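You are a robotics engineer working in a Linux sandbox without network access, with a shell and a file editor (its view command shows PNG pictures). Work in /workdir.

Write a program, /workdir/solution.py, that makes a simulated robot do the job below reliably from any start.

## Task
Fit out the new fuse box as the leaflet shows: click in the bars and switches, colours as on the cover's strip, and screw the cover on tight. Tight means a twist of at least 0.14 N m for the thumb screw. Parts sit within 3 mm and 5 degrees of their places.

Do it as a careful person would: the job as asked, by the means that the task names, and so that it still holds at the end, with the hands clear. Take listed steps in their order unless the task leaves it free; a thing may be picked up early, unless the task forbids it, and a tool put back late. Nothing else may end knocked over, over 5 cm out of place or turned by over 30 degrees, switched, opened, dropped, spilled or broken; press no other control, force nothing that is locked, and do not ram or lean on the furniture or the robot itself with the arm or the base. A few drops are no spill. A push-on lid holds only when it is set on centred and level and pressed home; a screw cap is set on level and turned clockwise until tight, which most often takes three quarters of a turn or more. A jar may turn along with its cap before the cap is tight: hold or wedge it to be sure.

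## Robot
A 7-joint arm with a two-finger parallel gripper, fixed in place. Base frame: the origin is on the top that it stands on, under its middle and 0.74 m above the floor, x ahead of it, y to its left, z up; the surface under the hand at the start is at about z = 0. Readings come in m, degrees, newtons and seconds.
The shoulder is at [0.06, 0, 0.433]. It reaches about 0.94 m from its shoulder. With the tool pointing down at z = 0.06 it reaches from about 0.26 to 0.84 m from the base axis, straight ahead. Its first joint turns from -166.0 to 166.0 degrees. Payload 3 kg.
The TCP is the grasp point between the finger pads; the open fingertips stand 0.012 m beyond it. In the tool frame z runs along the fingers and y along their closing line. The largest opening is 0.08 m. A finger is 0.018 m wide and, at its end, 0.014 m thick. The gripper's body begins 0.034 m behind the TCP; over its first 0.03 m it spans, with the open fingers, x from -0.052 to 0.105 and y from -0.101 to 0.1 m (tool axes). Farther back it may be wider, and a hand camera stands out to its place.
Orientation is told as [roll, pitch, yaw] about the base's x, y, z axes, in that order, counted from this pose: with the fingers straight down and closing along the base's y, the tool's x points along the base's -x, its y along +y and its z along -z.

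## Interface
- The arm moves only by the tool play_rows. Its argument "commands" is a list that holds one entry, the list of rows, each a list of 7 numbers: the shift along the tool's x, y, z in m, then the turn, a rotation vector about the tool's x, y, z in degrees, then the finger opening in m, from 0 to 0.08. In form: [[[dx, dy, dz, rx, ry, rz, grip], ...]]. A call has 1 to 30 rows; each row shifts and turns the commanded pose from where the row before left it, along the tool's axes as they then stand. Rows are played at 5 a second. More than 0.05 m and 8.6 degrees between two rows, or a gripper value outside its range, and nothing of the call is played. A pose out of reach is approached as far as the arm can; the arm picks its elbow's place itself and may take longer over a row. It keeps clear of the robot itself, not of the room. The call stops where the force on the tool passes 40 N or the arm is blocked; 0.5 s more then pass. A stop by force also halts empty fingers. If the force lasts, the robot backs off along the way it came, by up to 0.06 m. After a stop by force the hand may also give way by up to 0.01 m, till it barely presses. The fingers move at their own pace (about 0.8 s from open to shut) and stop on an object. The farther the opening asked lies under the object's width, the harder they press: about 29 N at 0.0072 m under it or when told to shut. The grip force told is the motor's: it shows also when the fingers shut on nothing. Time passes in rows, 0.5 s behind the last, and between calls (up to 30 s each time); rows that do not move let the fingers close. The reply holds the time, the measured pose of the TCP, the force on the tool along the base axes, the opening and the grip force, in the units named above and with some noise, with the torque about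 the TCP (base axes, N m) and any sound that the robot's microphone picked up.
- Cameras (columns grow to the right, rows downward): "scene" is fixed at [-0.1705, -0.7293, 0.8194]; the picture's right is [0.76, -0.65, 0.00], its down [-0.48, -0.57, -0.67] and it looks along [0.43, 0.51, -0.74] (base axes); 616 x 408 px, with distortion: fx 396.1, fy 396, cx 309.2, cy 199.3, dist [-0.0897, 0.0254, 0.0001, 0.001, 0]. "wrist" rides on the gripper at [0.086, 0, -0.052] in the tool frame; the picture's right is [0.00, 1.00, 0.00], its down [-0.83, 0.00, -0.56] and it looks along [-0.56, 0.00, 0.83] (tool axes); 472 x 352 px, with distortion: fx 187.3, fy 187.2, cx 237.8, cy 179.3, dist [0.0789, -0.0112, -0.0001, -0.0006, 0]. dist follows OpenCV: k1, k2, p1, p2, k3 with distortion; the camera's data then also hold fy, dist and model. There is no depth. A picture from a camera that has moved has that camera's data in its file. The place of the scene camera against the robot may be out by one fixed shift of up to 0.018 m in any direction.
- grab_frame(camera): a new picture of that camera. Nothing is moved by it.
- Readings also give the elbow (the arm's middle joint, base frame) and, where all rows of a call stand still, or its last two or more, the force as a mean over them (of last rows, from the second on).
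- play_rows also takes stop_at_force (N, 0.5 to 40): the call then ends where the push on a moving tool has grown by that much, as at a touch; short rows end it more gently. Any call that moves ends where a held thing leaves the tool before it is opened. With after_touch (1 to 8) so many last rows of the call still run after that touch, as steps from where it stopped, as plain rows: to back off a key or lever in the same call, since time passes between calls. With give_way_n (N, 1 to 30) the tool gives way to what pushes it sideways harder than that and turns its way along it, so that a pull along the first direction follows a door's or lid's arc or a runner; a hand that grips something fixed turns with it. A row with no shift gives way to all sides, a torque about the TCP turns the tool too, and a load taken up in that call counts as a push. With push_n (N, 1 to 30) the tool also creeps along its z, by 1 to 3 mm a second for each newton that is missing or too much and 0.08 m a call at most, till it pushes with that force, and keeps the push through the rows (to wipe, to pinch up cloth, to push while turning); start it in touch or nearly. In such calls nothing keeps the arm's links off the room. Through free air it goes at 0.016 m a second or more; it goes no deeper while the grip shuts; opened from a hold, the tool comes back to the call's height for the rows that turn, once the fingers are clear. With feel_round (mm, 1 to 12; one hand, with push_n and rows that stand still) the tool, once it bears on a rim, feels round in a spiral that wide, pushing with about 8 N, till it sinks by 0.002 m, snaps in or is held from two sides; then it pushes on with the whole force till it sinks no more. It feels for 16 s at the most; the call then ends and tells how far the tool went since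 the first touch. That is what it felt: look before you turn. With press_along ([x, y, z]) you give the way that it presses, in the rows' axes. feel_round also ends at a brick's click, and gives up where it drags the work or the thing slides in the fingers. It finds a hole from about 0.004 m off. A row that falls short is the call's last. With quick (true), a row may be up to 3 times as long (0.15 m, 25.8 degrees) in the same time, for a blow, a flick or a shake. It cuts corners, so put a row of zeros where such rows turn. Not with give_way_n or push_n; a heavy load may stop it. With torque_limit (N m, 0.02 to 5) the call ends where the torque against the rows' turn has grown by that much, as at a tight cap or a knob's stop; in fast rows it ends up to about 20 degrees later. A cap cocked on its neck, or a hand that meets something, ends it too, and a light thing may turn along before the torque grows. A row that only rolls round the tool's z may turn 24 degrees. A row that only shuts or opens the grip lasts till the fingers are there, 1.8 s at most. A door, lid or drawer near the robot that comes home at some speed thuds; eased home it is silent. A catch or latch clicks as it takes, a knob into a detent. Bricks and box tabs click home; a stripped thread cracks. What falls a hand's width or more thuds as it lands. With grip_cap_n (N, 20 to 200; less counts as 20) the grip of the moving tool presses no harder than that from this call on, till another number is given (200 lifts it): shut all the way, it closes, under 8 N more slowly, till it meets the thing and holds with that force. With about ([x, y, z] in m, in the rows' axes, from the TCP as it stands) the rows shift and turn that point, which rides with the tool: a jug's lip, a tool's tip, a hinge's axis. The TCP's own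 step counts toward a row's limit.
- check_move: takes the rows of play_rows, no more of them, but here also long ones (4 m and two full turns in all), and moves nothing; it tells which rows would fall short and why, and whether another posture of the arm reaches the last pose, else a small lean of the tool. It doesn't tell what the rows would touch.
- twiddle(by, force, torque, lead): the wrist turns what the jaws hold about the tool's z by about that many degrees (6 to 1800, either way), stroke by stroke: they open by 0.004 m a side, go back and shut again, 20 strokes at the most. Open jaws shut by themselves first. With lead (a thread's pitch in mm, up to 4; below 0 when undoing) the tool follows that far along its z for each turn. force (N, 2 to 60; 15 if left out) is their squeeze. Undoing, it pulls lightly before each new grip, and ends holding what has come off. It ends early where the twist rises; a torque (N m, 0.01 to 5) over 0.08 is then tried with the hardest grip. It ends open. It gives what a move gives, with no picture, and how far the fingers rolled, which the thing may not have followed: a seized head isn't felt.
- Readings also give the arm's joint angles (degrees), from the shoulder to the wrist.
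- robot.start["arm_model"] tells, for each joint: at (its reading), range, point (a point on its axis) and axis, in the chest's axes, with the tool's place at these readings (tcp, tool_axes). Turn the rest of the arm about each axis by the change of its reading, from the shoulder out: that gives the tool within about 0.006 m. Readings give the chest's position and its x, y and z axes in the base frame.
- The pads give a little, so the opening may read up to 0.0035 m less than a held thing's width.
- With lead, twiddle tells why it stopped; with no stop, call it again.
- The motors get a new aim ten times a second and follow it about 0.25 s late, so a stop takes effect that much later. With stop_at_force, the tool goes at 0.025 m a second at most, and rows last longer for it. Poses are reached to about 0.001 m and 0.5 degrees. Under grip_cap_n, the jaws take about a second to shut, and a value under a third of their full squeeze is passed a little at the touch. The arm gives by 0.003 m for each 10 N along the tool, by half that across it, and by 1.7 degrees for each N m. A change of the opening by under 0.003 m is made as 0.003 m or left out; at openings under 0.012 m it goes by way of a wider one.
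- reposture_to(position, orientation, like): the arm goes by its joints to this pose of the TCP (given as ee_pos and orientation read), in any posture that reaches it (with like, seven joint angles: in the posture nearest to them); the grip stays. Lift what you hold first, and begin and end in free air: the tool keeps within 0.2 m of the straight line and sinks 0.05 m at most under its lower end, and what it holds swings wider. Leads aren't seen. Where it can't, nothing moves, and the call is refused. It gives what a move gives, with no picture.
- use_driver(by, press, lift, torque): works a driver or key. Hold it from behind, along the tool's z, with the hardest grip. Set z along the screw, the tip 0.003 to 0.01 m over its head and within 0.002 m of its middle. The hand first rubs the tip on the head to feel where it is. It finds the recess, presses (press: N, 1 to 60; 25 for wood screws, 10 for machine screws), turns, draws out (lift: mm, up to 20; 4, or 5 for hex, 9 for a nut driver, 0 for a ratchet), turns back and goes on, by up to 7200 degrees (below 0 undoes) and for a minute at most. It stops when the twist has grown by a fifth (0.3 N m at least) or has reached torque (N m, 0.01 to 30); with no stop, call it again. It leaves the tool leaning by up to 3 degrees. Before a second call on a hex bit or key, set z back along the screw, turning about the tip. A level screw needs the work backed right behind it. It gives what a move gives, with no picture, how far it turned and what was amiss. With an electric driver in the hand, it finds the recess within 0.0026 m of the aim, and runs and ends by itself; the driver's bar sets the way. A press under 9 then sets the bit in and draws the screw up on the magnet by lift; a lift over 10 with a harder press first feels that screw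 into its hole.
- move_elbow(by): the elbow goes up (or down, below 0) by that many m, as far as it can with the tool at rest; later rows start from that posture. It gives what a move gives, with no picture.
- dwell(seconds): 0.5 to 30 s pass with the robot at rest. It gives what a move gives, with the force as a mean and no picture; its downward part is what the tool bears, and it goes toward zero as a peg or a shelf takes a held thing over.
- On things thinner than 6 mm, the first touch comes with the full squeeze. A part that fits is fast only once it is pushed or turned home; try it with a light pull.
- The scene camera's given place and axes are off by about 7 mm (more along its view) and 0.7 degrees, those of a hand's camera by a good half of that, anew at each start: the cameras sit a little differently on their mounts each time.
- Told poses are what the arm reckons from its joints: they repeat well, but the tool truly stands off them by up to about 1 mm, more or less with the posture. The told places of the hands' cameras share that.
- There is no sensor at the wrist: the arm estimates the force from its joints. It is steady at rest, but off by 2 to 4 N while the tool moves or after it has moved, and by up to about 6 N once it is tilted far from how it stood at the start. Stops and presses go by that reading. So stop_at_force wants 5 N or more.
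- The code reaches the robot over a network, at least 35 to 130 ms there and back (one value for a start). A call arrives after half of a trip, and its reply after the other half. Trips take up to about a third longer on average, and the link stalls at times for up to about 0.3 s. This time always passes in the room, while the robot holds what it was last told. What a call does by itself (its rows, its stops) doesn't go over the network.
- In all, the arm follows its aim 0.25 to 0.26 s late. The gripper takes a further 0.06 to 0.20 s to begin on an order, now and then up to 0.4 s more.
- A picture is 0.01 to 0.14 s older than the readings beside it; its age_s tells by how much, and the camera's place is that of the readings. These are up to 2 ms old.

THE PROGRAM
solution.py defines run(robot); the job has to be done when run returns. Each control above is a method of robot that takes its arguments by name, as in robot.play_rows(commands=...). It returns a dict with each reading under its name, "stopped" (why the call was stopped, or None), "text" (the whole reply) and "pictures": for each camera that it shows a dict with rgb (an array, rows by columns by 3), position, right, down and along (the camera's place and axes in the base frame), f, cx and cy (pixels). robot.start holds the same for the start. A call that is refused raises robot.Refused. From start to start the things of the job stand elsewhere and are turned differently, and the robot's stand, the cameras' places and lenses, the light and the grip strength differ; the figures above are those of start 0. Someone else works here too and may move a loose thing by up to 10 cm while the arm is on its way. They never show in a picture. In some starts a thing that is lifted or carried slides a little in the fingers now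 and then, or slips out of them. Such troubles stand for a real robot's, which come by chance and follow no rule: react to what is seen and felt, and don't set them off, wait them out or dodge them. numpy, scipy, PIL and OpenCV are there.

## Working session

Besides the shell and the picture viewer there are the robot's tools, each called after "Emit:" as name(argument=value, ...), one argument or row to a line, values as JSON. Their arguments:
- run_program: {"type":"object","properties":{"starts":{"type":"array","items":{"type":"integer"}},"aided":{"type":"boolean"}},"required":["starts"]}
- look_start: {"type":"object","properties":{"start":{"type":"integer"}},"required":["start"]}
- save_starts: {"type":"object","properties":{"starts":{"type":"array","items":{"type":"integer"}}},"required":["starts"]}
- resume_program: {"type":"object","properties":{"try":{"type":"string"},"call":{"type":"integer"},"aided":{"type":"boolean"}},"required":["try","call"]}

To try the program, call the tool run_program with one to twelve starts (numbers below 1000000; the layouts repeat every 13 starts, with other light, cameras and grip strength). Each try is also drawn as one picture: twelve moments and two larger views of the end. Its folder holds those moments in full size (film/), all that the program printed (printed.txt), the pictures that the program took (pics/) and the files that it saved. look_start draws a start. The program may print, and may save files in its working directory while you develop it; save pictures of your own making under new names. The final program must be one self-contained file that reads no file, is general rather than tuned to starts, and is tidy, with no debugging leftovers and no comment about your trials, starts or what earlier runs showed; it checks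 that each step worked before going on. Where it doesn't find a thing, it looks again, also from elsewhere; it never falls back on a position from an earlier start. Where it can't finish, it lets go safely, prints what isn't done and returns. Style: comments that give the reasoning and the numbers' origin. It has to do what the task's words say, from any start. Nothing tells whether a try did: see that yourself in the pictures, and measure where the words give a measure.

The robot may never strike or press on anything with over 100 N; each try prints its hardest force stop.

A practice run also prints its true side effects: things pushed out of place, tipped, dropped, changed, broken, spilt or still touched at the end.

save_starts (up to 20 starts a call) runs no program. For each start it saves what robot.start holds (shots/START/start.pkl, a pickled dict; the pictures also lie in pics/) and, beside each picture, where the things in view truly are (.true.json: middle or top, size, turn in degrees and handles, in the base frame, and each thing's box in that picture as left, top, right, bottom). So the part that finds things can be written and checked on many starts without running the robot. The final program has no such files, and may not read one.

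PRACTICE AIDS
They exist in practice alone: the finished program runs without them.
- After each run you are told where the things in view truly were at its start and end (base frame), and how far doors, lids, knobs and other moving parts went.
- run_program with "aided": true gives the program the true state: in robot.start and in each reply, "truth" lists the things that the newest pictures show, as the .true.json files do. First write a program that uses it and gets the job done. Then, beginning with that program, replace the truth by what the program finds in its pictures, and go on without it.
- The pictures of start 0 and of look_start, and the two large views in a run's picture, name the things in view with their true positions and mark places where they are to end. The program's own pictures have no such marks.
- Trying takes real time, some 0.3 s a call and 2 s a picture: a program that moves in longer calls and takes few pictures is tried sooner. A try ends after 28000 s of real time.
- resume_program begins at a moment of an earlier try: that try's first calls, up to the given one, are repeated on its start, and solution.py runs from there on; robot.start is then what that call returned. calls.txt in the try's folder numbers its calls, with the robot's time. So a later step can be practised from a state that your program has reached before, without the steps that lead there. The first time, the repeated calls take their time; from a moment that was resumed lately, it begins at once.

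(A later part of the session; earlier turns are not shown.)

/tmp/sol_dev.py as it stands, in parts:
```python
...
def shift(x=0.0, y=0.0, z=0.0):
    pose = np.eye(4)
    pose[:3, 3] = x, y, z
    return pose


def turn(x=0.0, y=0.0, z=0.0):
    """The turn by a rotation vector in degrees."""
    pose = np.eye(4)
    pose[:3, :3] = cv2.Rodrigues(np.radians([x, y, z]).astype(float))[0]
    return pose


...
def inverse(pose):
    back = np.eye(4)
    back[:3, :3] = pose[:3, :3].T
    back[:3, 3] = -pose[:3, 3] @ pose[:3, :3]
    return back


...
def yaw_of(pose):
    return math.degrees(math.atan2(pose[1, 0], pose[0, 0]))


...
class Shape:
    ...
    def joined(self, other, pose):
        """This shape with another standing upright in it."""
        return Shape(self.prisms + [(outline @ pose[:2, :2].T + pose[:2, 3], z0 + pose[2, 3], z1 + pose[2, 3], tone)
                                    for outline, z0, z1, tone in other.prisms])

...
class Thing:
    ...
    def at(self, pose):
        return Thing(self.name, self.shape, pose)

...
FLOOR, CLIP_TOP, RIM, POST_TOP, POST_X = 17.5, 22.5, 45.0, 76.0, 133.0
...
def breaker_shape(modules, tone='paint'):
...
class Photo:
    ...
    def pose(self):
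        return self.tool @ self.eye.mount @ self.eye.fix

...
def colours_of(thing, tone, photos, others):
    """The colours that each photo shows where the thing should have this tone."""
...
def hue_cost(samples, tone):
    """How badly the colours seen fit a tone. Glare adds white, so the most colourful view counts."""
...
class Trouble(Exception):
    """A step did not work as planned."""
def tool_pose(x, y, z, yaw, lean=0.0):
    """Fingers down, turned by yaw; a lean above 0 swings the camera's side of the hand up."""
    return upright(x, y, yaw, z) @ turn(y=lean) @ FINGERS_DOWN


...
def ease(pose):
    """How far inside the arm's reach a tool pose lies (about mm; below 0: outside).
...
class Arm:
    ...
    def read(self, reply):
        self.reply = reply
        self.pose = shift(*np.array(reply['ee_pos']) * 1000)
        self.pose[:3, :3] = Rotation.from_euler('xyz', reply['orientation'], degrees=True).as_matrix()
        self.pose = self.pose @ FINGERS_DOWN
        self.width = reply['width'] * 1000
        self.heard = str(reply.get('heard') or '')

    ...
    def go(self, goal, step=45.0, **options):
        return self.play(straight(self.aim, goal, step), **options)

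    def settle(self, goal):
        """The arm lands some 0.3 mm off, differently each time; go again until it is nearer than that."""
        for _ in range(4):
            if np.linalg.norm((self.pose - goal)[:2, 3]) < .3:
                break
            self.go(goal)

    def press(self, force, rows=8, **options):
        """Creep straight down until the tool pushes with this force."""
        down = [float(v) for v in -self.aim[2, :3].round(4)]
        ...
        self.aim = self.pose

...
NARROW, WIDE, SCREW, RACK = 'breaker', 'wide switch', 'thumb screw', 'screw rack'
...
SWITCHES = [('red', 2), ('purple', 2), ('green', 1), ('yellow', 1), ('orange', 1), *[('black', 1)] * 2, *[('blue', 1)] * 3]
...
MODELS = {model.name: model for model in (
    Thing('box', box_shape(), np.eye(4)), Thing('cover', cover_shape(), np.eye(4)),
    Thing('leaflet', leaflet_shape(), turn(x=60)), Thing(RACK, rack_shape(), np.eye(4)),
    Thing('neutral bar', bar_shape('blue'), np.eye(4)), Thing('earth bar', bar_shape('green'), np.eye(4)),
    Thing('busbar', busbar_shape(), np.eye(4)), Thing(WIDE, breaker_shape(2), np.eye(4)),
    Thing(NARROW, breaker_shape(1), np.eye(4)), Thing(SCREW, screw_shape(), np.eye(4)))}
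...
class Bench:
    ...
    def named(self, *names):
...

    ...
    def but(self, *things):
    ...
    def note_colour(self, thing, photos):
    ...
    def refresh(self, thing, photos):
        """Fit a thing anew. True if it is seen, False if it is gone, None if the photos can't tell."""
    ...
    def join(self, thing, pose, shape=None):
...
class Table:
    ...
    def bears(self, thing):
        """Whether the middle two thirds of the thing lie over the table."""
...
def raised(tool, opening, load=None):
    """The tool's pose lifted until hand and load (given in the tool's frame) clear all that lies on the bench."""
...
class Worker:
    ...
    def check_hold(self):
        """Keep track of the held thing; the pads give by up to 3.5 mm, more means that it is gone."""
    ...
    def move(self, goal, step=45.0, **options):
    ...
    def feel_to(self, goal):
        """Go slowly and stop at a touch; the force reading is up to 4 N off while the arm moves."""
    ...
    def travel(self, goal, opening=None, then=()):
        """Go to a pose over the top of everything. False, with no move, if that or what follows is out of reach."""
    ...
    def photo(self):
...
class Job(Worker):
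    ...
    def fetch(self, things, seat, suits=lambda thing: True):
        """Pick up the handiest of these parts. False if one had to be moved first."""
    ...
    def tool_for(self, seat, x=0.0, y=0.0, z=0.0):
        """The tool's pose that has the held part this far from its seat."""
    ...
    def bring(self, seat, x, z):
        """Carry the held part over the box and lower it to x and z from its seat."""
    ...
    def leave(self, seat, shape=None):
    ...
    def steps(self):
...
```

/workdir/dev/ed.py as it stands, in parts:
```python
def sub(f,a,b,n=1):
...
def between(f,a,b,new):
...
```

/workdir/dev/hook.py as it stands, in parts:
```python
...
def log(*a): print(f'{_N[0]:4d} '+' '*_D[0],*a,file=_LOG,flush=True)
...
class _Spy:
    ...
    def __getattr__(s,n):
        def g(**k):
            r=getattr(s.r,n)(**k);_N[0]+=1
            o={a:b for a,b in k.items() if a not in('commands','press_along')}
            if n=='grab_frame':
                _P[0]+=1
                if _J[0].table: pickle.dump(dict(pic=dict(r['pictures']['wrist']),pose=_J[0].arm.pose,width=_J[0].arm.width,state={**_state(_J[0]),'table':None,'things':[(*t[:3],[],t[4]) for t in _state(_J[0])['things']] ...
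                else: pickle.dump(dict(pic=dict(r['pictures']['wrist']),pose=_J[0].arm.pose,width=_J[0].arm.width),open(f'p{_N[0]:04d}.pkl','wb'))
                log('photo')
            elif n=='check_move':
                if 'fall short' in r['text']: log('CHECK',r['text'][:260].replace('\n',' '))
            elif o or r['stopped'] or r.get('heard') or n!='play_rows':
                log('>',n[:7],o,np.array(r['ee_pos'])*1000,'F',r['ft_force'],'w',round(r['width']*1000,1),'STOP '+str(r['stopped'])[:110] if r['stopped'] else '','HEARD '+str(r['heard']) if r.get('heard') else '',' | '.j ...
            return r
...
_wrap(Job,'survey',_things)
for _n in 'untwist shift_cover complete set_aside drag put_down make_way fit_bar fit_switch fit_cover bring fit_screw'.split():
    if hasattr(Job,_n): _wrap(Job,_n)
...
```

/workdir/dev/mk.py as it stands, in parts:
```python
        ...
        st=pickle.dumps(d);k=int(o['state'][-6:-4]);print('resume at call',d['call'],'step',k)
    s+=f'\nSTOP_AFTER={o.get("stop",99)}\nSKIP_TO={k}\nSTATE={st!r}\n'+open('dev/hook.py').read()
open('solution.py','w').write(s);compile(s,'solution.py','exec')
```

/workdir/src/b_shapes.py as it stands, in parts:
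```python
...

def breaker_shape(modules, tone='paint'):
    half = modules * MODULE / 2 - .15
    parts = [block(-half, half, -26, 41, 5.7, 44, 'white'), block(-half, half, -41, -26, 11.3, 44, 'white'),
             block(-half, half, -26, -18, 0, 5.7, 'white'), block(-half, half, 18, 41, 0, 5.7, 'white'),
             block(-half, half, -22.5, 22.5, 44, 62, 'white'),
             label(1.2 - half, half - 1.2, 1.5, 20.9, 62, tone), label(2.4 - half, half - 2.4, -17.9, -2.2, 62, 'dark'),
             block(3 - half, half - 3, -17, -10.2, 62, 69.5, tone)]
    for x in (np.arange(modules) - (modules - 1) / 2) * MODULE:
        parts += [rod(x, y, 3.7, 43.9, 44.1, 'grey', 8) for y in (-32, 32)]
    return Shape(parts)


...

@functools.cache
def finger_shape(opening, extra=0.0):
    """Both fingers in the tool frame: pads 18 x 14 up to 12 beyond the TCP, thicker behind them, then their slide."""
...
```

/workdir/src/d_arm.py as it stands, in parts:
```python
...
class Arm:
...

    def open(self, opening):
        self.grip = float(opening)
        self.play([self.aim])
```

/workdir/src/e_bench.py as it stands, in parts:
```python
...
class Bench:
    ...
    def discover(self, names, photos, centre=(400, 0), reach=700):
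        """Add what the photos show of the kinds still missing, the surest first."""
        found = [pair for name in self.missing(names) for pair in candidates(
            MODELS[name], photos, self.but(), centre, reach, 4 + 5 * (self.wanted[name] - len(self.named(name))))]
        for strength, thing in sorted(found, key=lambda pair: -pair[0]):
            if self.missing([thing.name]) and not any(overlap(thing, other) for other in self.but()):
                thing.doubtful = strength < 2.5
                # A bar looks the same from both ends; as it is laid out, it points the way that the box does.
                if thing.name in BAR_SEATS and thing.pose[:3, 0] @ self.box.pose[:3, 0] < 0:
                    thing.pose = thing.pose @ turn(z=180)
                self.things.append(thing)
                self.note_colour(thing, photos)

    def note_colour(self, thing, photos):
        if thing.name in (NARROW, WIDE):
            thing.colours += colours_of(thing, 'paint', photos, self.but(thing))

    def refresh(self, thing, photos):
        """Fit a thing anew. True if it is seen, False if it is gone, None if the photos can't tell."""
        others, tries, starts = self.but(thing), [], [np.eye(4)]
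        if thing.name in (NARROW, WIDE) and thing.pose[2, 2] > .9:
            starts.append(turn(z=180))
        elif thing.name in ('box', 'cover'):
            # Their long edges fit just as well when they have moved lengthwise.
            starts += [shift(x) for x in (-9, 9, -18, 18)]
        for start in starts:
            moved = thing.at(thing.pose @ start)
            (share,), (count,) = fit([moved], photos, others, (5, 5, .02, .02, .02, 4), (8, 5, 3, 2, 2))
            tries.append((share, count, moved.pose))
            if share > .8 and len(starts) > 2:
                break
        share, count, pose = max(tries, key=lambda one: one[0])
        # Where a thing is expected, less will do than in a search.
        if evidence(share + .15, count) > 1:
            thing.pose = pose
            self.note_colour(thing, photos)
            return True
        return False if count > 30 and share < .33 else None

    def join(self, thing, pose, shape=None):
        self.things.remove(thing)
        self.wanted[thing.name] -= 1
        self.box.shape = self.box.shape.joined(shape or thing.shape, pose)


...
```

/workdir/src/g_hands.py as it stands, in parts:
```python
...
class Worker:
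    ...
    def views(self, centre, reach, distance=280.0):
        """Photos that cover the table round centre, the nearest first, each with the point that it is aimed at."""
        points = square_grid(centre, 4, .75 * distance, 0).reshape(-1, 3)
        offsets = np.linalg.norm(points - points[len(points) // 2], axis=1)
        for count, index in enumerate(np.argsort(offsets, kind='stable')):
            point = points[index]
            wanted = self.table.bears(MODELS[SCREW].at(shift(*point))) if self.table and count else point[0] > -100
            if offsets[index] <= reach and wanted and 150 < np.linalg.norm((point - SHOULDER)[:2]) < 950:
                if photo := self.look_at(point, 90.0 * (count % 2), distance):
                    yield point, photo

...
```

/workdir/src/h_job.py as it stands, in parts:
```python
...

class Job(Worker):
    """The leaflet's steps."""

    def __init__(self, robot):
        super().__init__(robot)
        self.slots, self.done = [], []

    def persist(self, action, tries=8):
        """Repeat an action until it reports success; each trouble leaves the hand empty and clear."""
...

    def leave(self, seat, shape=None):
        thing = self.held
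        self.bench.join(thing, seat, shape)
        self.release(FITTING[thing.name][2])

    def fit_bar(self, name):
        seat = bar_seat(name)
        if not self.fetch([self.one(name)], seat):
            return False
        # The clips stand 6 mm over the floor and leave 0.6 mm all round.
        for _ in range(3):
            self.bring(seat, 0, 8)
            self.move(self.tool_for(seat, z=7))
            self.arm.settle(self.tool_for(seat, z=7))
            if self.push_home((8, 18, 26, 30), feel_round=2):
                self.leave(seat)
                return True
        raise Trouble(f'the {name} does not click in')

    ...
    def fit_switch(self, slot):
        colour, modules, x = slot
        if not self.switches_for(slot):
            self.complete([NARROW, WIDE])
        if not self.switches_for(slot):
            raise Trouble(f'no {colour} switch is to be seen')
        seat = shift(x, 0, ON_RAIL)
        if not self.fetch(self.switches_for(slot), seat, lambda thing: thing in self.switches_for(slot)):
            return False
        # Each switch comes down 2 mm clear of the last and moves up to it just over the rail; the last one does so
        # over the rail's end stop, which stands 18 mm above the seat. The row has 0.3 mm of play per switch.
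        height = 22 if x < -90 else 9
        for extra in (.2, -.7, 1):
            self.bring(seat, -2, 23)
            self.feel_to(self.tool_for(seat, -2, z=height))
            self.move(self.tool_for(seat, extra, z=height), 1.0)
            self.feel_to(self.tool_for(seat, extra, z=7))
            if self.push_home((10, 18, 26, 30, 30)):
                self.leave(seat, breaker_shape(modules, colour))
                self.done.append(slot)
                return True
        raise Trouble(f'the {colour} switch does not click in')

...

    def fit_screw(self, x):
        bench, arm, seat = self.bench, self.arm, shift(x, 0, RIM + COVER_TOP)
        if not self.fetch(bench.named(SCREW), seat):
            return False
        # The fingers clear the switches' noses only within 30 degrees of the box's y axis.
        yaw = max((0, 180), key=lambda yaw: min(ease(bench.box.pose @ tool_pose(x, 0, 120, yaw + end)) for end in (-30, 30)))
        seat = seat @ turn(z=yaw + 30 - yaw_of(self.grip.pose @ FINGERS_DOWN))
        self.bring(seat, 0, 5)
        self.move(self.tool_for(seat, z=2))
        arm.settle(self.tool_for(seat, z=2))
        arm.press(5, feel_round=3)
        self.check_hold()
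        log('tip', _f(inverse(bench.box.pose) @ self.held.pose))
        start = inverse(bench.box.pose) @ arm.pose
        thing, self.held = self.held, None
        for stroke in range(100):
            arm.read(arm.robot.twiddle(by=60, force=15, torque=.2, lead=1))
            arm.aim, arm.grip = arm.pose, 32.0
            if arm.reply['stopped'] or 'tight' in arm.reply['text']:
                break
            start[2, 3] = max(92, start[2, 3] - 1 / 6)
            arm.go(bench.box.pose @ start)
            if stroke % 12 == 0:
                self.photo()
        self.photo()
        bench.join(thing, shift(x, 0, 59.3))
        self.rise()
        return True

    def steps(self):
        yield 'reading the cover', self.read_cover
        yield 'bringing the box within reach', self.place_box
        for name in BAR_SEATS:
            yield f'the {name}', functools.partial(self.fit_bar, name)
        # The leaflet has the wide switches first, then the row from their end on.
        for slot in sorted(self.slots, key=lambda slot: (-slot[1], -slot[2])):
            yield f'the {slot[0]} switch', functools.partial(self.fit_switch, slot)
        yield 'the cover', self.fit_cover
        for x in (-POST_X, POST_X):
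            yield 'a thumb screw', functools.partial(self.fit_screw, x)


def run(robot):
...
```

View /workdir/runs/022_start25/film.png

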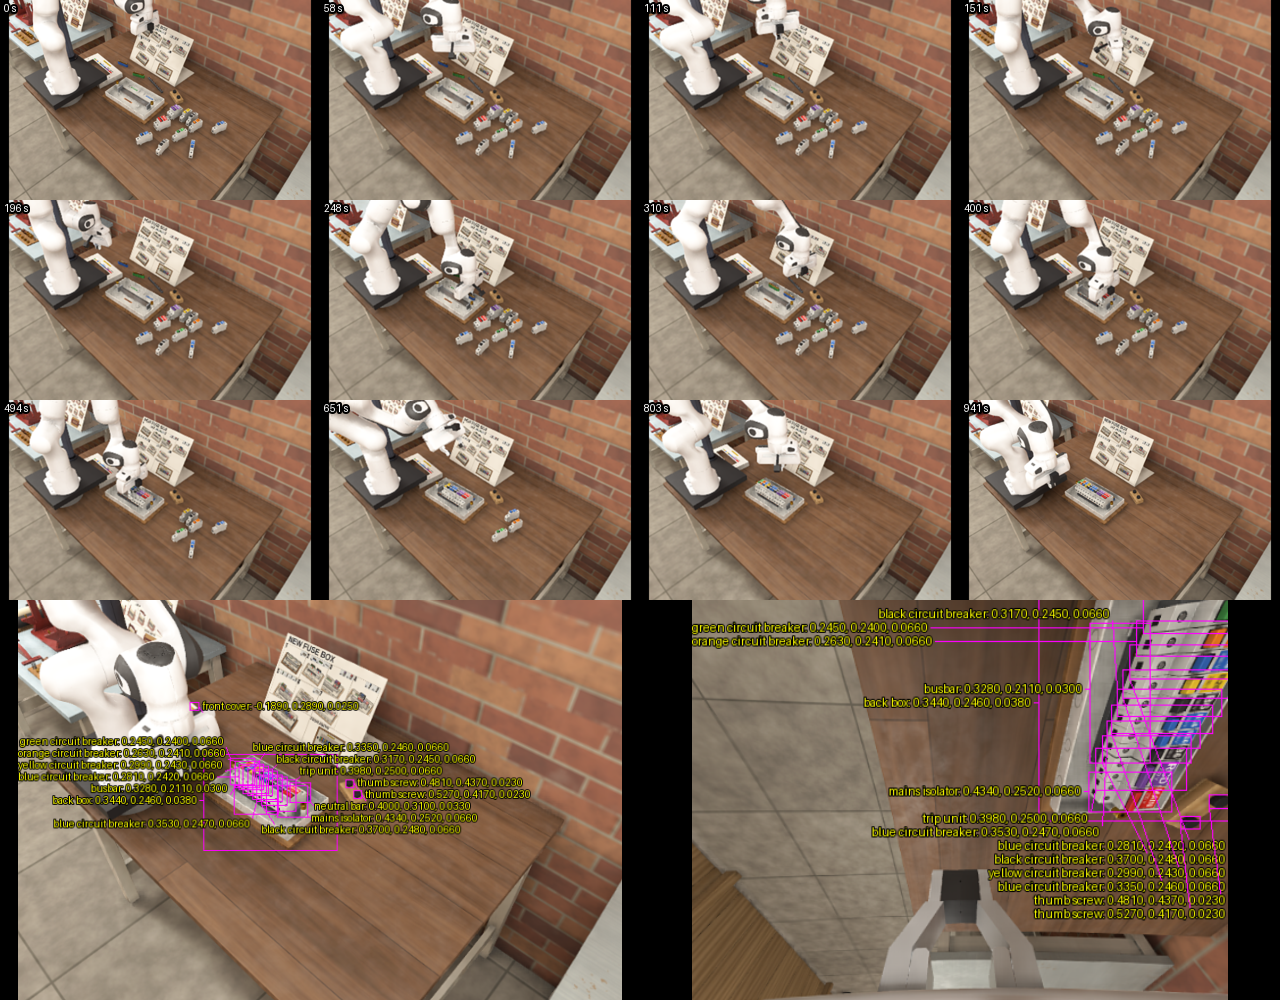

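```bash
cd /workdir/dev; cat > e_.py <<'E'
from ed import *
sub('b',"def breaker_shape(","@functools.cache\ndef breaker_shape(")
between('e',"    def note_colour(self","    def refresh(",'''    def note_colour(self, thing, photos):
        """A switch's model takes on the colour seen; with a wrong one its two ends would be confused."""
        if thing.name in (NARROW, WIDE):
            modules = 1 + (thing.name == WIDE)
            thing.colours += colours_of(MODELS[thing.name].at(thing.pose), 'paint', photos, self.but(thing))
            if thing.colours:
                thing.shape = breaker_shape(modules, min((colour for colour, width in SWITCHES if width == modules),
                                                         key=lambda colour: hue_cost(thing.colours, colour)))

''')
sub('e',"""                self.note_colour(thing, photos)

    def note""","""                self.note_colour(thing, photos)
                if thing.colours:
                    self.refresh(thing, photos)

    def note""")
sub('e',"""    def join(self, thing, pose, shape=None):
        self.things.remove(thing)
        self.wanted[thing.name] -= 1
        self.box.shape = self.box.shape.joined(shape or thing.shape, pose)""","""    def join(self, thing, pose):
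        self.things.remove(thing)
        self.wanted[thing.name] -= 1
        self.box.shape = self.box.shape.joined(thing.shape, pose)""")
sub('g',"wanted = self.table.bears(MODELS[SCREW].at(shift(*point))) if self.table and count else point[0] > -100",
        "wanted = not count or (self.table.bears(MODELS[SCREW].at(shift(*point))) if self.table else point[0] > -100)")
sub('h',"""    def leave(self, seat, shape=None):
        thing = self.held
        self.bench.join(thing, seat, shape)""","""    def leave(self, seat):
        thing = self.held
        self.bench.join(thing, seat)""")
sub('h',"self.leave(seat, breaker_shape(modules, colour))","self.leave(seat)")
sub('h',"colour, modules, x = slot","colour, _, x = slot")
between('h',"    def fit_screw(self, x):","    def steps(self)",'''    def screw_tool(self, x):
        """Where each stroke on a screw begins. The fingers clear the switches only within 30 degrees of the box's y axis."""
        box = self.bench.box.pose
        yaw = max((0, 180), key=lambda yaw: min(ease(box @ tool_pose(x, 0, z, yaw + end)) for end in (-30, 30) for z in (KNOB_Z, 150)))
        return box @ tool_pose(x, 0, KNOB_Z, yaw + 30)

    def fit_screw(self, x):
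        bench, seat = self.bench, shift(x, 0, SCREW_REST)
        if not self.fetch(bench.named(SCREW), seat):
            return False
        seat = seat @ turn(z=yaw_of(inverse(bench.box.pose) @ self.screw_tool(x) @ inverse(self.grip.pose)))
        for _ in range(3):
            self.bring(seat, 0, 15)
            self.move(self.tool_for(seat, z=13))
            self.arm.settle(self.tool_for(seat, z=13))
            self.arm.press(5, feel_round=3)
            self.check_hold()
            # The tip goes 10 mm down through the cover before it meets the thread.
            if self.held.pose[2, 3] < SCREW_REST + 4:
                self.leave(seat)
                return True
        raise Trouble('the screw does not go into its hole')

    def tighten(self, x):
        arm, box = self.arm, self.bench.box
        if not self.travel(raised(self.screw_tool(x), 32), 32):
            raise Trouble('the screw is out of reach')
        box.lost = not self.bench.refresh(box, [self.photo()])
        if box.lost or not (self.move(raised(self.screw_tool(x), 32)) and self.feel_to(self.screw_tool(x))):
            return False
        # About six turns bring a screw home.
        for stroke in range(70):
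            arm.twiddle(by=60, force=15, torque=TIGHT, lead=.8)
            self.probe(stroke)
            if arm.width < 27:
                raise Trouble('the screw is not between the fingers')
            if 'torque asked' in str(arm.reply['stopped']):
                return True
            arm.go(self.screw_tool(x))
        raise Trouble('the screw does not get tight')

    def probe(self, stroke):
        pass

''')
sub('h',"""            yield 'a thumb screw', functools.partial(self.fit_screw, x)
""","""            yield 'a thumb screw', functools.partial(self.fit_screw, x)
            yield 'tightening a thumb screw', functools.partial(self.tighten, x)
""")
sub('h',"class Job(Worker):","""# Heights in the box: a screw's tip when it rests on the thread, and the TCP that holds its knob all the way down.
SCREW_REST, KNOB_Z = 68.5, 98.0
# The task asks for 0.14 N m; the rest is a margin for the arm's estimate.
TIGHT = .22


class Job(Worker):""")
sub('d',"    def open(self","""    def twiddle(self, **options):
        self.read(self.robot.twiddle(**options))
        self.aim, self.grip = self.pose, self.width

    def open(self""")
sub('dev/hook.py',"bring fit_screw'","bring fit_screw tighten'")
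sub('dev/hook.py',"if not l.startswith(('clock',","if not l.startswith(('joint','mean f','stops so','clock',")
E
python e_.py; cat > e9.py <<'E'
def _probe(self,k):
    if k%2==0 or self.arm.reply['stopped']:
        r=self.arm.robot.r.grab_frame(camera='scene');_N[0]+=1;log('truth',k,[(t['name'][:5],t['centre'],t['yaw'],t['tilt'],t['foot_top_z']) for t in r['truth'] if t['name'] in('thumb screw','front cover') and t['centre'][2]>.05])
Job.probe=_probe
_t=Job.tighten
def _tt(self,x):
    _t(self,x)
    for tq in ((.22,.22,.3,.4,.5,.65,.8,1,1.3) if x>0 else ()):
        self.arm.go(self.screw_tool(x));self.arm.twiddle(by=60,force=15,torque=tq,lead=.8);_probe(self,0)
    return True
Job.tighten=_tt
E
cd ..; python dev/mk.py state=runs/022_start15/s17.pkl extra=dev/e9.py
```

```text
resume at call 717 step 17
```

Emit:
resume_program(
  try="022_start15",
  call=717,
  aided=true,
)

```text
start 15: the program ran to its end; ended at 1838 s after 290 calls; force stops 7, the hardest at 435 N; side effects: none; picture: runs/023_start15/film.png
truly, at the start (base frame, m): back box middle [0.536, 0.214, 0.038], turned -140.0 degrees; front cover middle [0.738, 0.525, 0.025], turned -114.0 degrees; busbar middle [0.663, 0.105, 0.012], turned -111.0 degrees; earth bar middle [0.776, 0.225, 0.015], turned -130.0 degrees; neutral bar middle [0.868, 0.227, 0.015], turned -134.0 degrees; mains isolator middle [0.362, 0.077, 0.035], turned -137.0 degrees; trip unit middle [0.435, -0.002, 0.035], turned -123.0 degrees; black circuit breaker middle [0.537, -0.122, 0.035], turned -162.0 degrees; blue circuit breaker middle [0.238, 0.093, 0.035], turned -118.0 degrees; blue circuit breaker middle [0.374, -0.249, 0.035], turned -110.0 degrees; black circuit breaker middle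 [0.277, -0.049, 0.035], turned -132.0 degrees; yellow circuit breaker middle [0.39, -0.099, 0.035], turned -144.0 degrees; blue circuit breaker middle [0.222, -0.124, 0.035], turned -105.0 degrees; orange circuit breaker middle [0.335, -0.135, 0.035], turned -139.0 degrees; green circuit breaker middle [0.323, -0.007, 0.035], turned -122.0 degrees; thumb screw middle [0.625, -0.032, 0.023], turned -140.0 degrees
truly, at the end (base frame, m): back box middle [0.535, 0.213, 0.038], turned -140.0 degrees; front cover middle [0.536, 0.214, 0.072], turned -140.0 degrees; neutral bar middle [0.529, 0.129, 0.033], turned -140.0 degrees; mains isolator middle [0.491, 0.174, 0.054], turned -51.0 degrees; trip unit middle [0.427, 0.004, 0.035], turned -120.0 degrees; black circuit breaker middle [0.537, -0.122, 0.035], turned -162.0 degrees; blue circuit breaker middle [0.333, 0.065, 0.036], turned -107.0 degrees; blue circuit breaker middle [0.377, -0.248, 0.035], turned -110.0 degrees; black circuit breaker middle [0.223, 0.045, 0.035], turned -134.0 degrees; yellow circuit breaker middle [0.54, 0.22, 0.048], turned 130.0 degrees; blue circuit breaker middle [0.273, -0.282, 0.009], turned 26.0 degrees; orange circuit breaker middle [0.598, 0.265, 0.068], turned -139.0 degrees; green circuit breaker middle [0.407, -0.135, 0.009], turned -139.0 degrees; thumb screw middle [0.586, -0.064, 0.023], turned -140.0 degrees; screw rack middle [0.606, -0.048, 0.011], turned -140.0 degrees
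Not done: a thumb screw and all after it, because the arm was stopped on its way.
```

```bash
cd /workdir; cat >> dev/e9.py <<'E'
def _steps(self):
    yield 'the cover', self.fit_cover
    for x in (-POST_X, POST_X):
        yield 'a thumb screw', functools.partial(self.fit_screw, x)
        yield 'tight', functools.partial(self.tighten, x)
Job.steps=_steps
E
python dev/mk.py extra=dev/e9.py
```

```text
(no output)
```

Emit:
run_program(
  starts=[15],
  aided=true,
)

```text
start 15: the program ran to its end; ended at 1060 s after 369 calls; force stops 0; side effects: none; picture: runs/024_start15/film.png
truly, at the start (base frame, m): back box middle [0.536, 0.214, 0.038], turned -140.0 degrees; front cover middle [0.738, 0.525, 0.025], turned -114.0 degrees; busbar middle [0.663, 0.105, 0.012], turned -111.0 degrees; earth bar middle [0.776, 0.225, 0.015], turned -130.0 degrees; neutral bar middle [0.868, 0.227, 0.015], turned -134.0 degrees; mains isolator middle [0.362, 0.077, 0.035], turned -137.0 degrees; trip unit middle [0.435, -0.002, 0.035], turned -123.0 degrees; black circuit breaker middle [0.537, -0.122, 0.035], turned -162.0 degrees; blue circuit breaker middle [0.238, 0.093, 0.035], turned -118.0 degrees; blue circuit breaker middle [0.374, -0.249, 0.035], turned -110.0 degrees; black circuit breaker middle [0.277, -0.049, 0.035], turned -132.0 degrees; yellow circuit breaker middle [0.39, -0.099, 0.035], turned -144.0 degrees; blue circuit breaker middle [0.222, -0.124, 0.035], turned -105.0 degrees; orange circuit breaker middle [0.335, -0.135, 0.035], turned -139.0 degrees; green circuit breaker middle [0.323, -0.007, 0.035], turned -122.0 degrees; thumb screw middle [0.625, -0.032, 0.023], turned -140.0 degrees
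truly, at the end (base frame, m): back box middle [0.532, 0.215, 0.038], turned -138.0 degrees; front cover middle [0.532, 0.215, 0.071], turned -138.0 degrees; busbar middle [0.663, 0.105, 0.012], turned -111.0 degrees; earth bar middle [0.776, 0.225, 0.015], turned -130.0 degrees; neutral bar middle [0.868, 0.227, 0.015], turned -134.0 degrees; mains isolator middle [0.362, 0.077, 0.035], turned -137.0 degrees; trip unit middle [0.435, -0.002, 0.035], turned -123.0 degrees; black circuit breaker middle [0.537, -0.122, 0.035], turned -162.0 degrees; blue circuit breaker middle [0.238, 0.093, 0.035], turned -118.0 degrees; blue circuit breaker middle [0.374, -0.249, 0.035], turned -110.0 degrees; black circuit breaker middle [0.277, -0.049, 0.035], turned -132.0 degrees; yellow circuit breaker middle [0.39, -0.099, 0.035], turned -144.0 degrees; blue circuit breaker middle [0.222, -0.124, 0.035], turned -105.0 degrees; green circuit breaker middle [0.323, -0.007, 0.035], turned -122.0 degrees; thumb screw middle [0.631, 0.303, 0.08], turned -100.0 degrees; thumb screw middle [0.432, 0.126, 0.08], turned -135.0 degrees
```

```bash
cd /workdir; dev/lg 024_start15 260 | sed -n '/=== step 2/,$p' | grep -v "twiddle.*rolled: 60.0 | strokes: 1$" | sed "s/('front.*degrees//; s/'thumb', //g" | cut -c1-260
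```

```text
 96 === step 2 clock 194.6 cpu 117
 97 fit_screw -133.00
 97 grasp thumb screw@[625.2 -31.2 8 0 0 40 ] 
 103 > {'saf': 9} [623.8 -31.9 39.7] F [-0.8, -0.9, 1.5] w 37.7 
 104 grip [-0.8 0.1 31.4 0 -0.1 -30 ] w 20.3 q [-3.4, 46.6, 0.2, 116.6, -0.2, 16.7, -13.1]
 104 bring [-133 0 68.5 0 0 -120 ] 0 15
 108 hold [(0.82, 40), (0.82, 40), (0.22, 36), (0.81, 42), (0.82, 39)] [-1.8 1.3 32.5 0 -0.1 -30 ]
 108 refresh box True [(0.9, 323)] moved [-0.4 -0.9 0 0 0 0.2]
 110 > {'saf': 9} [636.6 300 116.4] F [-1.4, -0.3, -0.7] w 20.3 
 111 hold [(0.95, 22), (0.95, 22), (0.23, 30), (0.86, 22), (1.0, 19)] [-2.4 1.7 33 0 -0.1 -30 ]
 111 refresh box True [(0.83, 289)] moved [-0.1 0.3 0 0 0 0 ]
 117 > {'push_n': 5, 'feel_round': 3} [631.3 301.1 101.4] F [0.9, -2.6, 0.2] w 20.3 STOP it sank and bears again, or is held from two sides orientation: [-0.2, -0.6, 71.5] | ft_torque: [0.24, 0.05, 0.01] | the tool went since the first touch: [-0.0047, 0.002, 
 119 === step 3 clock 232.6 cpu 118
 120 tighten -133.00
 124 refresh box True [(0.84, 313)] moved [2.5 -2.5 0 0 0 0.9]
 126 > {'saf': 9} [632.2 304.2 98.3] F [0.6, -0.5, 1.6] w 32.2 
 128 truth 0 [('front', [0.532, 0.215, 0.071], -139.0, 0, [0.046, 0.096]), ([0.632, 0.303, 0.085], -143.0, 0, [0.07, 0.099])]
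 133 truth 2 [('front', [0.532, 0.215, 0.071], -138.0, 0, [0.046, 0.096]), ([0.632, 0.303, 0.084], 97.0, 0, [0.07, 0.099])]
 138 truth 4 [('front', [0.532, 0.215, 0.071], -138.0, 0, [0.046, 0.096]), ([0.632, 0.303, 0.084], -24.0, 0, [0.07, 0.099])]
 143 truth 6 [('front', [0.532, 0.215, 0.071], -138.0, 0, [0.046, 0.096]), ([0.632, 0.303, 0.084], -144.0, 0, [0.069, 0.098])]
 148 truth 8 [('front', [0.532, 0.215, 0.071], -138.0, 0, [0.046, 0.096]), ([0.632, 0.303, 0.084], 96.0, 0, [0.069, 0.098])]
 153 truth 10 [('front', [0.532, 0.215, 0.071], -138.0, 0, [0.046, 0.096]), ([0.632, 0.303, 0.083], -24.0, 0, [0.069, 0.098])]
 158 truth 12 [('front', [0.532, 0.215, 0.071], -138.0, 0, [0.046, 0.096]), ([0.632, 0.303, 0.083], -145.0, 0, [0.069, 0.098])]
 163 truth 14 [('front', [0.532, 0.215, 0.071], -138.0, 0, [0.046, 0.096]), ([0.632, 0.303, 0.083], 95.0, 0, [0.068, 0.097])]
 168 truth 16 [('front', [0.532, 0.215, 0.071], -138.0, 0, [0.046, 0.096]), ([0.632, 0.303, 0.082], -25.0, 0, [0.068, 0.097])]
 173 truth 18 [('front', [0.532, 0.215, 0.071], -138.0, 0, [0.046, 0.096]), ([0.632, 0.303, 0.082], -145.0, 0, [0.068, 0.097])]
 178 truth 20 [('front', [0.532, 0.215, 0.071], -138.0, 0, [0.046, 0.096]), ([0.632, 0.303, 0.082], 94.0, 0, [0.067, 0.096])]
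 183 truth 22 [('front', [0.532, 0.215, 0.071], -138.0, 0, [0.046, 0.096]), ([0.632, 0.303, 0.082], -27.0, 0, [0.067, 0.096])]
 188 truth 24 [('front', [0.532, 0.215, 0.071], -138.0, 0, [0.046, 0.096]), ([0.632, 0.303, 0.081], -148.0, 0, [0.067, 0.096])]
 193 truth 26 [('front', [0.532, 0.215, 0.071], -138.0, 0, [0.046, 0.096]), ([0.632, 0.303, 0.081], 91.0, 0, [0.067, 0.096])]
 198 truth 28 [('front', [0.532, 0.215, 0.071], -138.0, 0, [0.046, 0.096]), ([0.632, 0.303, 0.081], -31.0, 0, [0.066, 0.095])]
 203 truth 30 [('front', [0.532, 0.215, 0.071], -138.0, 0, [0.046, 0.096]), ([0.632, 0.303, 0.081], -152.0, 0, [0.066, 0.095])]
 208 truth 32 [('front', [0.532, 0.215, 0.071], -138.0, 0, [0.046, 0.096]), ([0.632, 0.303, 0.08], 88.0, 0, [0.066, 0.095])]
 213 truth 34 [('front', [0.532, 0.215, 0.071], -138.0, 0, [0.046, 0.096]), ([0.632, 0.303, 0.08], -33.0, 0, [0.066, 0.095])]
 215 > twiddle {'by': 60, 'force': 15, 'torque': 0.22, 'lead': 0.8} [631.8 303.8 97.4] F [-1.7, -0.6, -1.8] w 32.2 orientation: [0.1, -0.4, 40.3] | ft_torque: [0.02, -0.12, -0.13] | fingers rolled: 60.0 | strokes: 2
 218 truth 36 [('front', [0.532, 0.215, 0.071], -138.0, 0, [0.046, 0.096]), ([0.632, 0.303, 0.08], -97.0, 0, [0.065, 0.094])]
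 220 > twiddle {'by': 60, 'force': 15, 'torque': 0.22, 'lead': 0.8} [632.6 304.1 98.1] F [-1.3, 1.1, -2.1] w 32.2 orientation: [0.1, -0.1, 7.7] | ft_torque: [-0.25, -0.06, -0.06] | fingers rolled: 60.0 | strokes: 3
 222 > twiddle {'by': 60, 'force': 15, 'torque': 0.22, 'lead': 0.8} [631.5 303.7 98.3] F [0.0, -0.2, 0.8] w 32.2 STOP the twist at the wrist rose to the torque asked for orientation: [0.1, -0.3, 63.5] | ft_torque: [0.11, -0.02, -0.07] | fingers rolled: 2.0 | s
 223 truth 38 [('front', [0.532, 0.215, 0.071], -138.0, 0, [0.046, 0.096]), ([0.632, 0.303, 0.08], -100.0, 0, [0.065, 0.094])]
 223 === step 4 clock 604.6 cpu 119
 224 fit_screw 133.00
 224 grasp thumb screw@[586.4 -63.2 8 0 0 40.2] 
 230 > {'saf': 9} [588.3 -64.7 40.5] F [-1.4, -1.1, 0.1] w 37.2 
 231 grip [0.9 -1.4 32.3 0 -0.1 0.4] w 20.3 q [-13.1, 44.1, 4.2, 123.0, -12.8, 13.2, -38.1]
 231 bring [133 0 68.5 0 0 -150.4] 0 15
 235 hold [(0.79, 19), (0.95, 19), (0.41, 32), (1.0, 18), (0.79, 19)] [-0.8 -0.4 33.7 0 -0.1 0.4]
 235 refresh box True [(0.92, 361)] moved [-0.2 -0.4 0 0 0 0 ]
 237 > {'saf': 9} [433.9 126.4 116.4] F [-2.4, -0.9, -0.5] w 20.3 
 238 hold [(0.91, 22), (0.91, 22), (0.26, 35), (0.82, 22), (0.9, 20)] [-1.1 -0.1 34 0 -0.1 0.4]
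 238 refresh box True [(0.88, 348)] moved [-0.1 -0.1 0 0 0 0 ]
 240 > {'push_n': 5, 'feel_round': 3} [432.9 127 102.8] F [-2.4, -0.6, 0.6] w 20.3 STOP it sank and bears again, or is held from two sides orientation: [-0.3, -0.4, 71.9] | ft_torque: [0.02, -0.29, 0.08] | the tool went since the first touch: [-0.0002, 0.0, 0.
 242 === step 5 clock 631.7 cpu 120
 243 tighten 133.00
 247 refresh box True [(0.95, 413)] moved [0.5 0.1 0 0 0 0 ]
 249 > {'saf': 9} [433 127.5 97.9] F [-1.3, 1.0, 0.4] w 32.2 
 251 truth 0 [('front', [0.532, 0.215, 0.071], -138.0, 0, [0.046, 0.096]), ([0.632, 0.303, 0.08], -100.0, 0, [0.065, 0.094]), ([0.432, 0.126, 0.085], -169.0, 0, [0.07, 0.099])]
 256 truth 2 [('front', [0.532, 0.215, 0.071], -138.0, 0, [0.046, 0.096]), ([0.632, 0.303, 0.08], -100.0, 0, [0.065, 0.094]), ([0.432, 0.126, 0.084], 72.0, 0, [0.07, 0.099])]
 261 truth 4 [('front', [0.532, 0.215, 0.071], -138.0, 0, [0.046, 0.096]), ([0.632, 0.303, 0.08], -100.0, 0, [0.065, 0.094]), ([0.432, 0.126, 0.084], -48.0, 0, [0.07, 0.099])]
 266 truth 6 [('front', [0.532, 0.215, 0.071], -138.0, 0, [0.046, 0.096]), ([0.632, 0.303, 0.08], -100.0, 0, [0.065, 0.094]), ([0.432, 0.126, 0.084], -168.0, 0, [0.069, 0.098])]
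 271 truth 8 [('front', [0.532, 0.215, 0.071], -138.0, 0, [0.046, 0.096]), ([0.632, 0.303, 0.08], -100.0, 0, [0.065, 0.094]), ([0.432, 0.126, 0.084], 72.0, 0, [0.069, 0.098])]
 276 truth 10 [('front', [0.532, 0.215, 0.071], -138.0, 0, [0.046, 0.096]), ([0.632, 0.303, 0.08], -100.0, 0, [0.065, 0.094]), ([0.432, 0.126, 0.083], -49.0, 0, [0.069, 0.098])]
 281 truth 12 [('front', [0.532, 0.215, 0.071], -138.0, 0, [0.046, 0.096]), ([0.632, 0.303, 0.08], -100.0, 0, [0.065, 0.094]), ([0.432, 0.126, 0.083], -169.0, 0, [0.069, 0.098])]
 286 truth 14 [('front', [0.532, 0.215, 0.071], -138.0, 0, [0.046, 0.096]), ([0.632, 0.303, 0.08], -100.0, 0, [0.065, 0.094]), ([0.432, 0.126, 0.083], 72.0, 0, [0.068, 0.097])]
 291 truth 16 [('front', [0.532, 0.215, 0.071], -138.0, 0, [0.046, 0.096]), ([0.632, 0.303, 0.08], -100.0, 0, [0.065, 0.094]), ([0.432, 0.126, 0.083], -49.0, 0, [0.068, 0.097])]
 296 truth 18 [('front', [0.532, 0.215, 0.071], -138.0, 0, [0.046, 0.096]), ([0.631, 0.303, 0.08], -100.0, 0, [0.065, 0.094]), ([0.432, 0.126, 0.082], -169.0, 0, [0.068, 0.097])]
 301 truth 20 [('front', [0.532, 0.215, 0.071], -138.0, 0, [0.046, 0.096]), ([0.631, 0.303, 0.08], -100.0, 0, [0.065, 0.094]), ([0.432, 0.126, 0.082], 71.0, 0, [0.067, 0.096])]
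 306 truth 22 [('front', [0.532, 0.215, 0.071], -138.0, 0, [0.046, 0.096]), ([0.631, 0.303, 0.08], -100.0, 0, [0.065, 0.094]), ([0.432, 0.126, 0.082], -49.0, 0, [0.067, 0.096])]
 311 truth 24 [('front', [0.532, 0.215, 0.071], -138.0, 0, [0.046, 0.096]), ([0.631, 0.303, 0.08], -100.0, 0, [0.065, 0.094]), ([0.432, 0.126, 0.081], -169.0, 0, [0.067, 0.096])]
 316 truth 26 [('front', [0.532, 0.215, 0.071], -138.0, 0, [0.046, 0.096]), ([0.631, 0.303, 0.08], -100.0, 0, [0.065, 0.094]), ([0.432, 0.126, 0.081], 70.0, 0, [0.067, 0.096])]
 321 truth 28 [('front', [0.532, 0.215, 0.071], -138.0, 0, [0.046, 0.096]), ([0.631, 0.303, 0.08], -100.0, 0, [0.065, 0.094]), ([0.432, 0.126, 0.081], -50.0, 0, [0.066, 0.095])]
 326 truth 30 [('front', [0.532, 0.215, 0.071], -138.0, 0, [0.046, 0.096]), ([0.631, 0.303, 0.08], -100.0, 0, [0.065, 0.094]), ([0.432, 0.127, 0.081], -170.0, 0, [0.066, 0.095])]
 331 truth 32 [('front', [0.532, 0.215, 0.071], -138.0, 0, [0.046, 0.096]), ([0.631, 0.303, 0.08], -100.0, 0, [0.065, 0.094]), ([0.432, 0.127, 0.08], 70.0, 0, [0.066, 0.095])]
 336 truth 34 [('front', [0.532, 0.215, 0.071], -138.0, 0, [0.046, 0.096]), ([0.631, 0.303, 0.08], -100.0, 0, [0.065, 0.094]), ([0.432, 0.126, 0.08], -50.0, 0, [0.066, 0.095])]
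 340 > twiddle {'by': 60, 'force': 15, 'torque': 0.22, 'lead': 0.8} [432.1 126.5 98 ] F [-1.4, -0.1, -2.2] w 33.3 STOP the twist at the wrist rose to the torque asked for orientation: [0.1, -0.1, 46.3] | ft_torque: [-0.17, -0.23, -0.12] | fingers rolled: 22.0 
 341 truth 36 [('front', [0.532, 0.215, 0.071], -138.0, 0, [0.046, 0.096]), ([0.631, 0.303, 0.08], -100.0, 0, [0.065, 0.094]), ([0.432, 0.127, 0.08], -118.0, 0, [0.065, 0.094])]
 343 > twiddle {'by': 60, 'force': 15, 'torque': 0.22, 'lead': 0.8} [433 127.7 97.4] F [-1.5, 0.3, -1.8] w 32.2 STOP the twist at the wrist rose to the torque asked for orientation: [0.0, -0.2, 39.5] | ft_torque: [-0.03, -0.14, 0.14] | fingers rolled: 22.0 | s
 344 truth 0 [('front', [0.532, 0.215, 0.071], -138.0, 0, [0.046, 0.096]), ([0.631, 0.303, 0.08], -100.0, 0, [0.065, 0.094]), ([0.432, 0.127, 0.08], -123.0, 0, [0.065, 0.094])]
 346 > twiddle {'by': 60, 'force': 15, 'torque': 0.22, 'lead': 0.8} [432.5 127.3 97.5] F [-1.3, 1.7, -1.5] w 32.2 STOP the twist at the wrist rose to the torque asked for orientation: [-0.1, -0.1, 67.6] | ft_torque: [-0.36, -0.16, -0.06] | fingers rolled: 2.0 
 347 truth 0 [('front', [0.532, 0.215, 0.071], -138.0, 0, [0.046, 0.096]), ([0.631, 0.303, 0.08], -100.0, 0, [0.065, 0.094]), ([0.432, 0.127, 0.08], -124.0, 0, [0.065, 0.094])]
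 350 truth 0 [('front', [0.532, 0.215, 0.071], -138.0, 0, [0.046, 0.096]), ([0.631, 0.303, 0.08], -100.0, 0, [0.065, 0.094]), ([0.432, 0.127, 0.08], -126.0, 0, [0.065, 0.094])]
 353 truth 0 [('front', [0.532, 0.215, 0.071], -138.0, 0, [0.046, 0.096]), ([0.631, 0.303, 0.08], -100.0, 0, [0.065, 0.094]), ([0.432, 0.127, 0.08], -128.0, 0, [0.065, 0.094])]
 356 truth 0 [('front', [0.532, 0.215, 0.071], -138.0, 0, [0.046, 0.096]), ([0.631, 0.303, 0.08], -100.0, 0, [0.065, 0.094]), ([0.432, 0.127, 0.08], -129.0, 0, [0.065, 0.094])]
 359 truth 0 [('front', [0.532, 0.215, 0.071], -138.0, 0, [0.046, 0.096]), ([0.631, 0.303, 0.08], -100.0, 0, [0.065, 0.094]), ([0.432, 0.127, 0.08], -131.0, 0, [0.065, 0.094])]
 362 truth 0 [('front', [0.532, 0.215, 0.071], -138.0, 0, [0.046, 0.096]), ([0.631, 0.303, 0.08], -100.0, 0, [0.065, 0.094]), ([0.432, 0.126, 0.08], -132.0, 0, [0.065, 0.094])]
 365 truth 0 [('front', [0.532, 0.215, 0.071], -138.0, 0, [0.046, 0.096]), ([0.631, 0.303, 0.08], -100.0, 0, [0.065, 0.094]), ([0.432, 0.126, 0.08], -134.0, 0, [0.065, 0.094])]
 368 truth 0 [('front', [0.532, 0.215, 0.071], -138.0, 0, [0.046, 0.096]), ([0.631, 0.303, 0.08], -100.0, 0, [0.065, 0.094]), ([0.432, 0.126, 0.08], -135.0, 0, [0.065, 0.094])]
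 369 END photos 30 cpu 121 clock 1060.5
```

```bash
cd /workdir/runs; for d in 021_* 022_* 023_* 024_*; do echo $d $(stat -c '%y' $d/solution.py | cut -c12-19) $(ls -lt --time-style=+%T $d/p0*.pkl | awk '{print $6}' | sed -n '$p;1p' | tr '\n' ' ') $(stat -c '%y' $d/film.png | cut -c12-19) $(tail -1 $d/log.txt); done; head -5 024_start15/calls.txt; tail -3 024_start15/calls.txt
```

```text
021_start13 21:12:47 21:20:01 21:12:50 00:00:00 127 END photos 30 cpu 125 clock 236.6
021_start14 21:12:48 21:25:08 21:12:51 00:00:00 249 END photos 47 cpu 129 clock 493.9
021_start15 21:12:48 21:29:26 21:12:52 00:00:00 398 END photos 61 cpu 133 clock 673.1
021_start25 21:12:48 21:29:58 21:12:53 00:00:00 396 END photos 70 cpu 189 clock 738.6
022_start15 21:46:07 22:38:28 21:46:11 00:00:00 908 END photos 115 cpu 215 clock 1898.0
022_start25 21:46:07 22:06:24 21:46:11 00:00:00 573 END photos 96 cpu 177 clock 941.2
023_start15 22:49:31 23:23:34 23:10:26 00:00:00 1007 END photos 59 cpu 261 clock 1838.4
024_start15 23:27:44 23:40:28 23:27:48 00:00:00 369 END photos 30 cpu 121 clock 1060.5
1 3.1 s play_rows
2 3.2 s grab_frame
3 4.7 s play_rows
4 4.7 s grab_frame
5 6.8 s play_rows
367 1059.5 s twiddle
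368 1059.5 s grab_frame
369 1060.5 s play_rows
```

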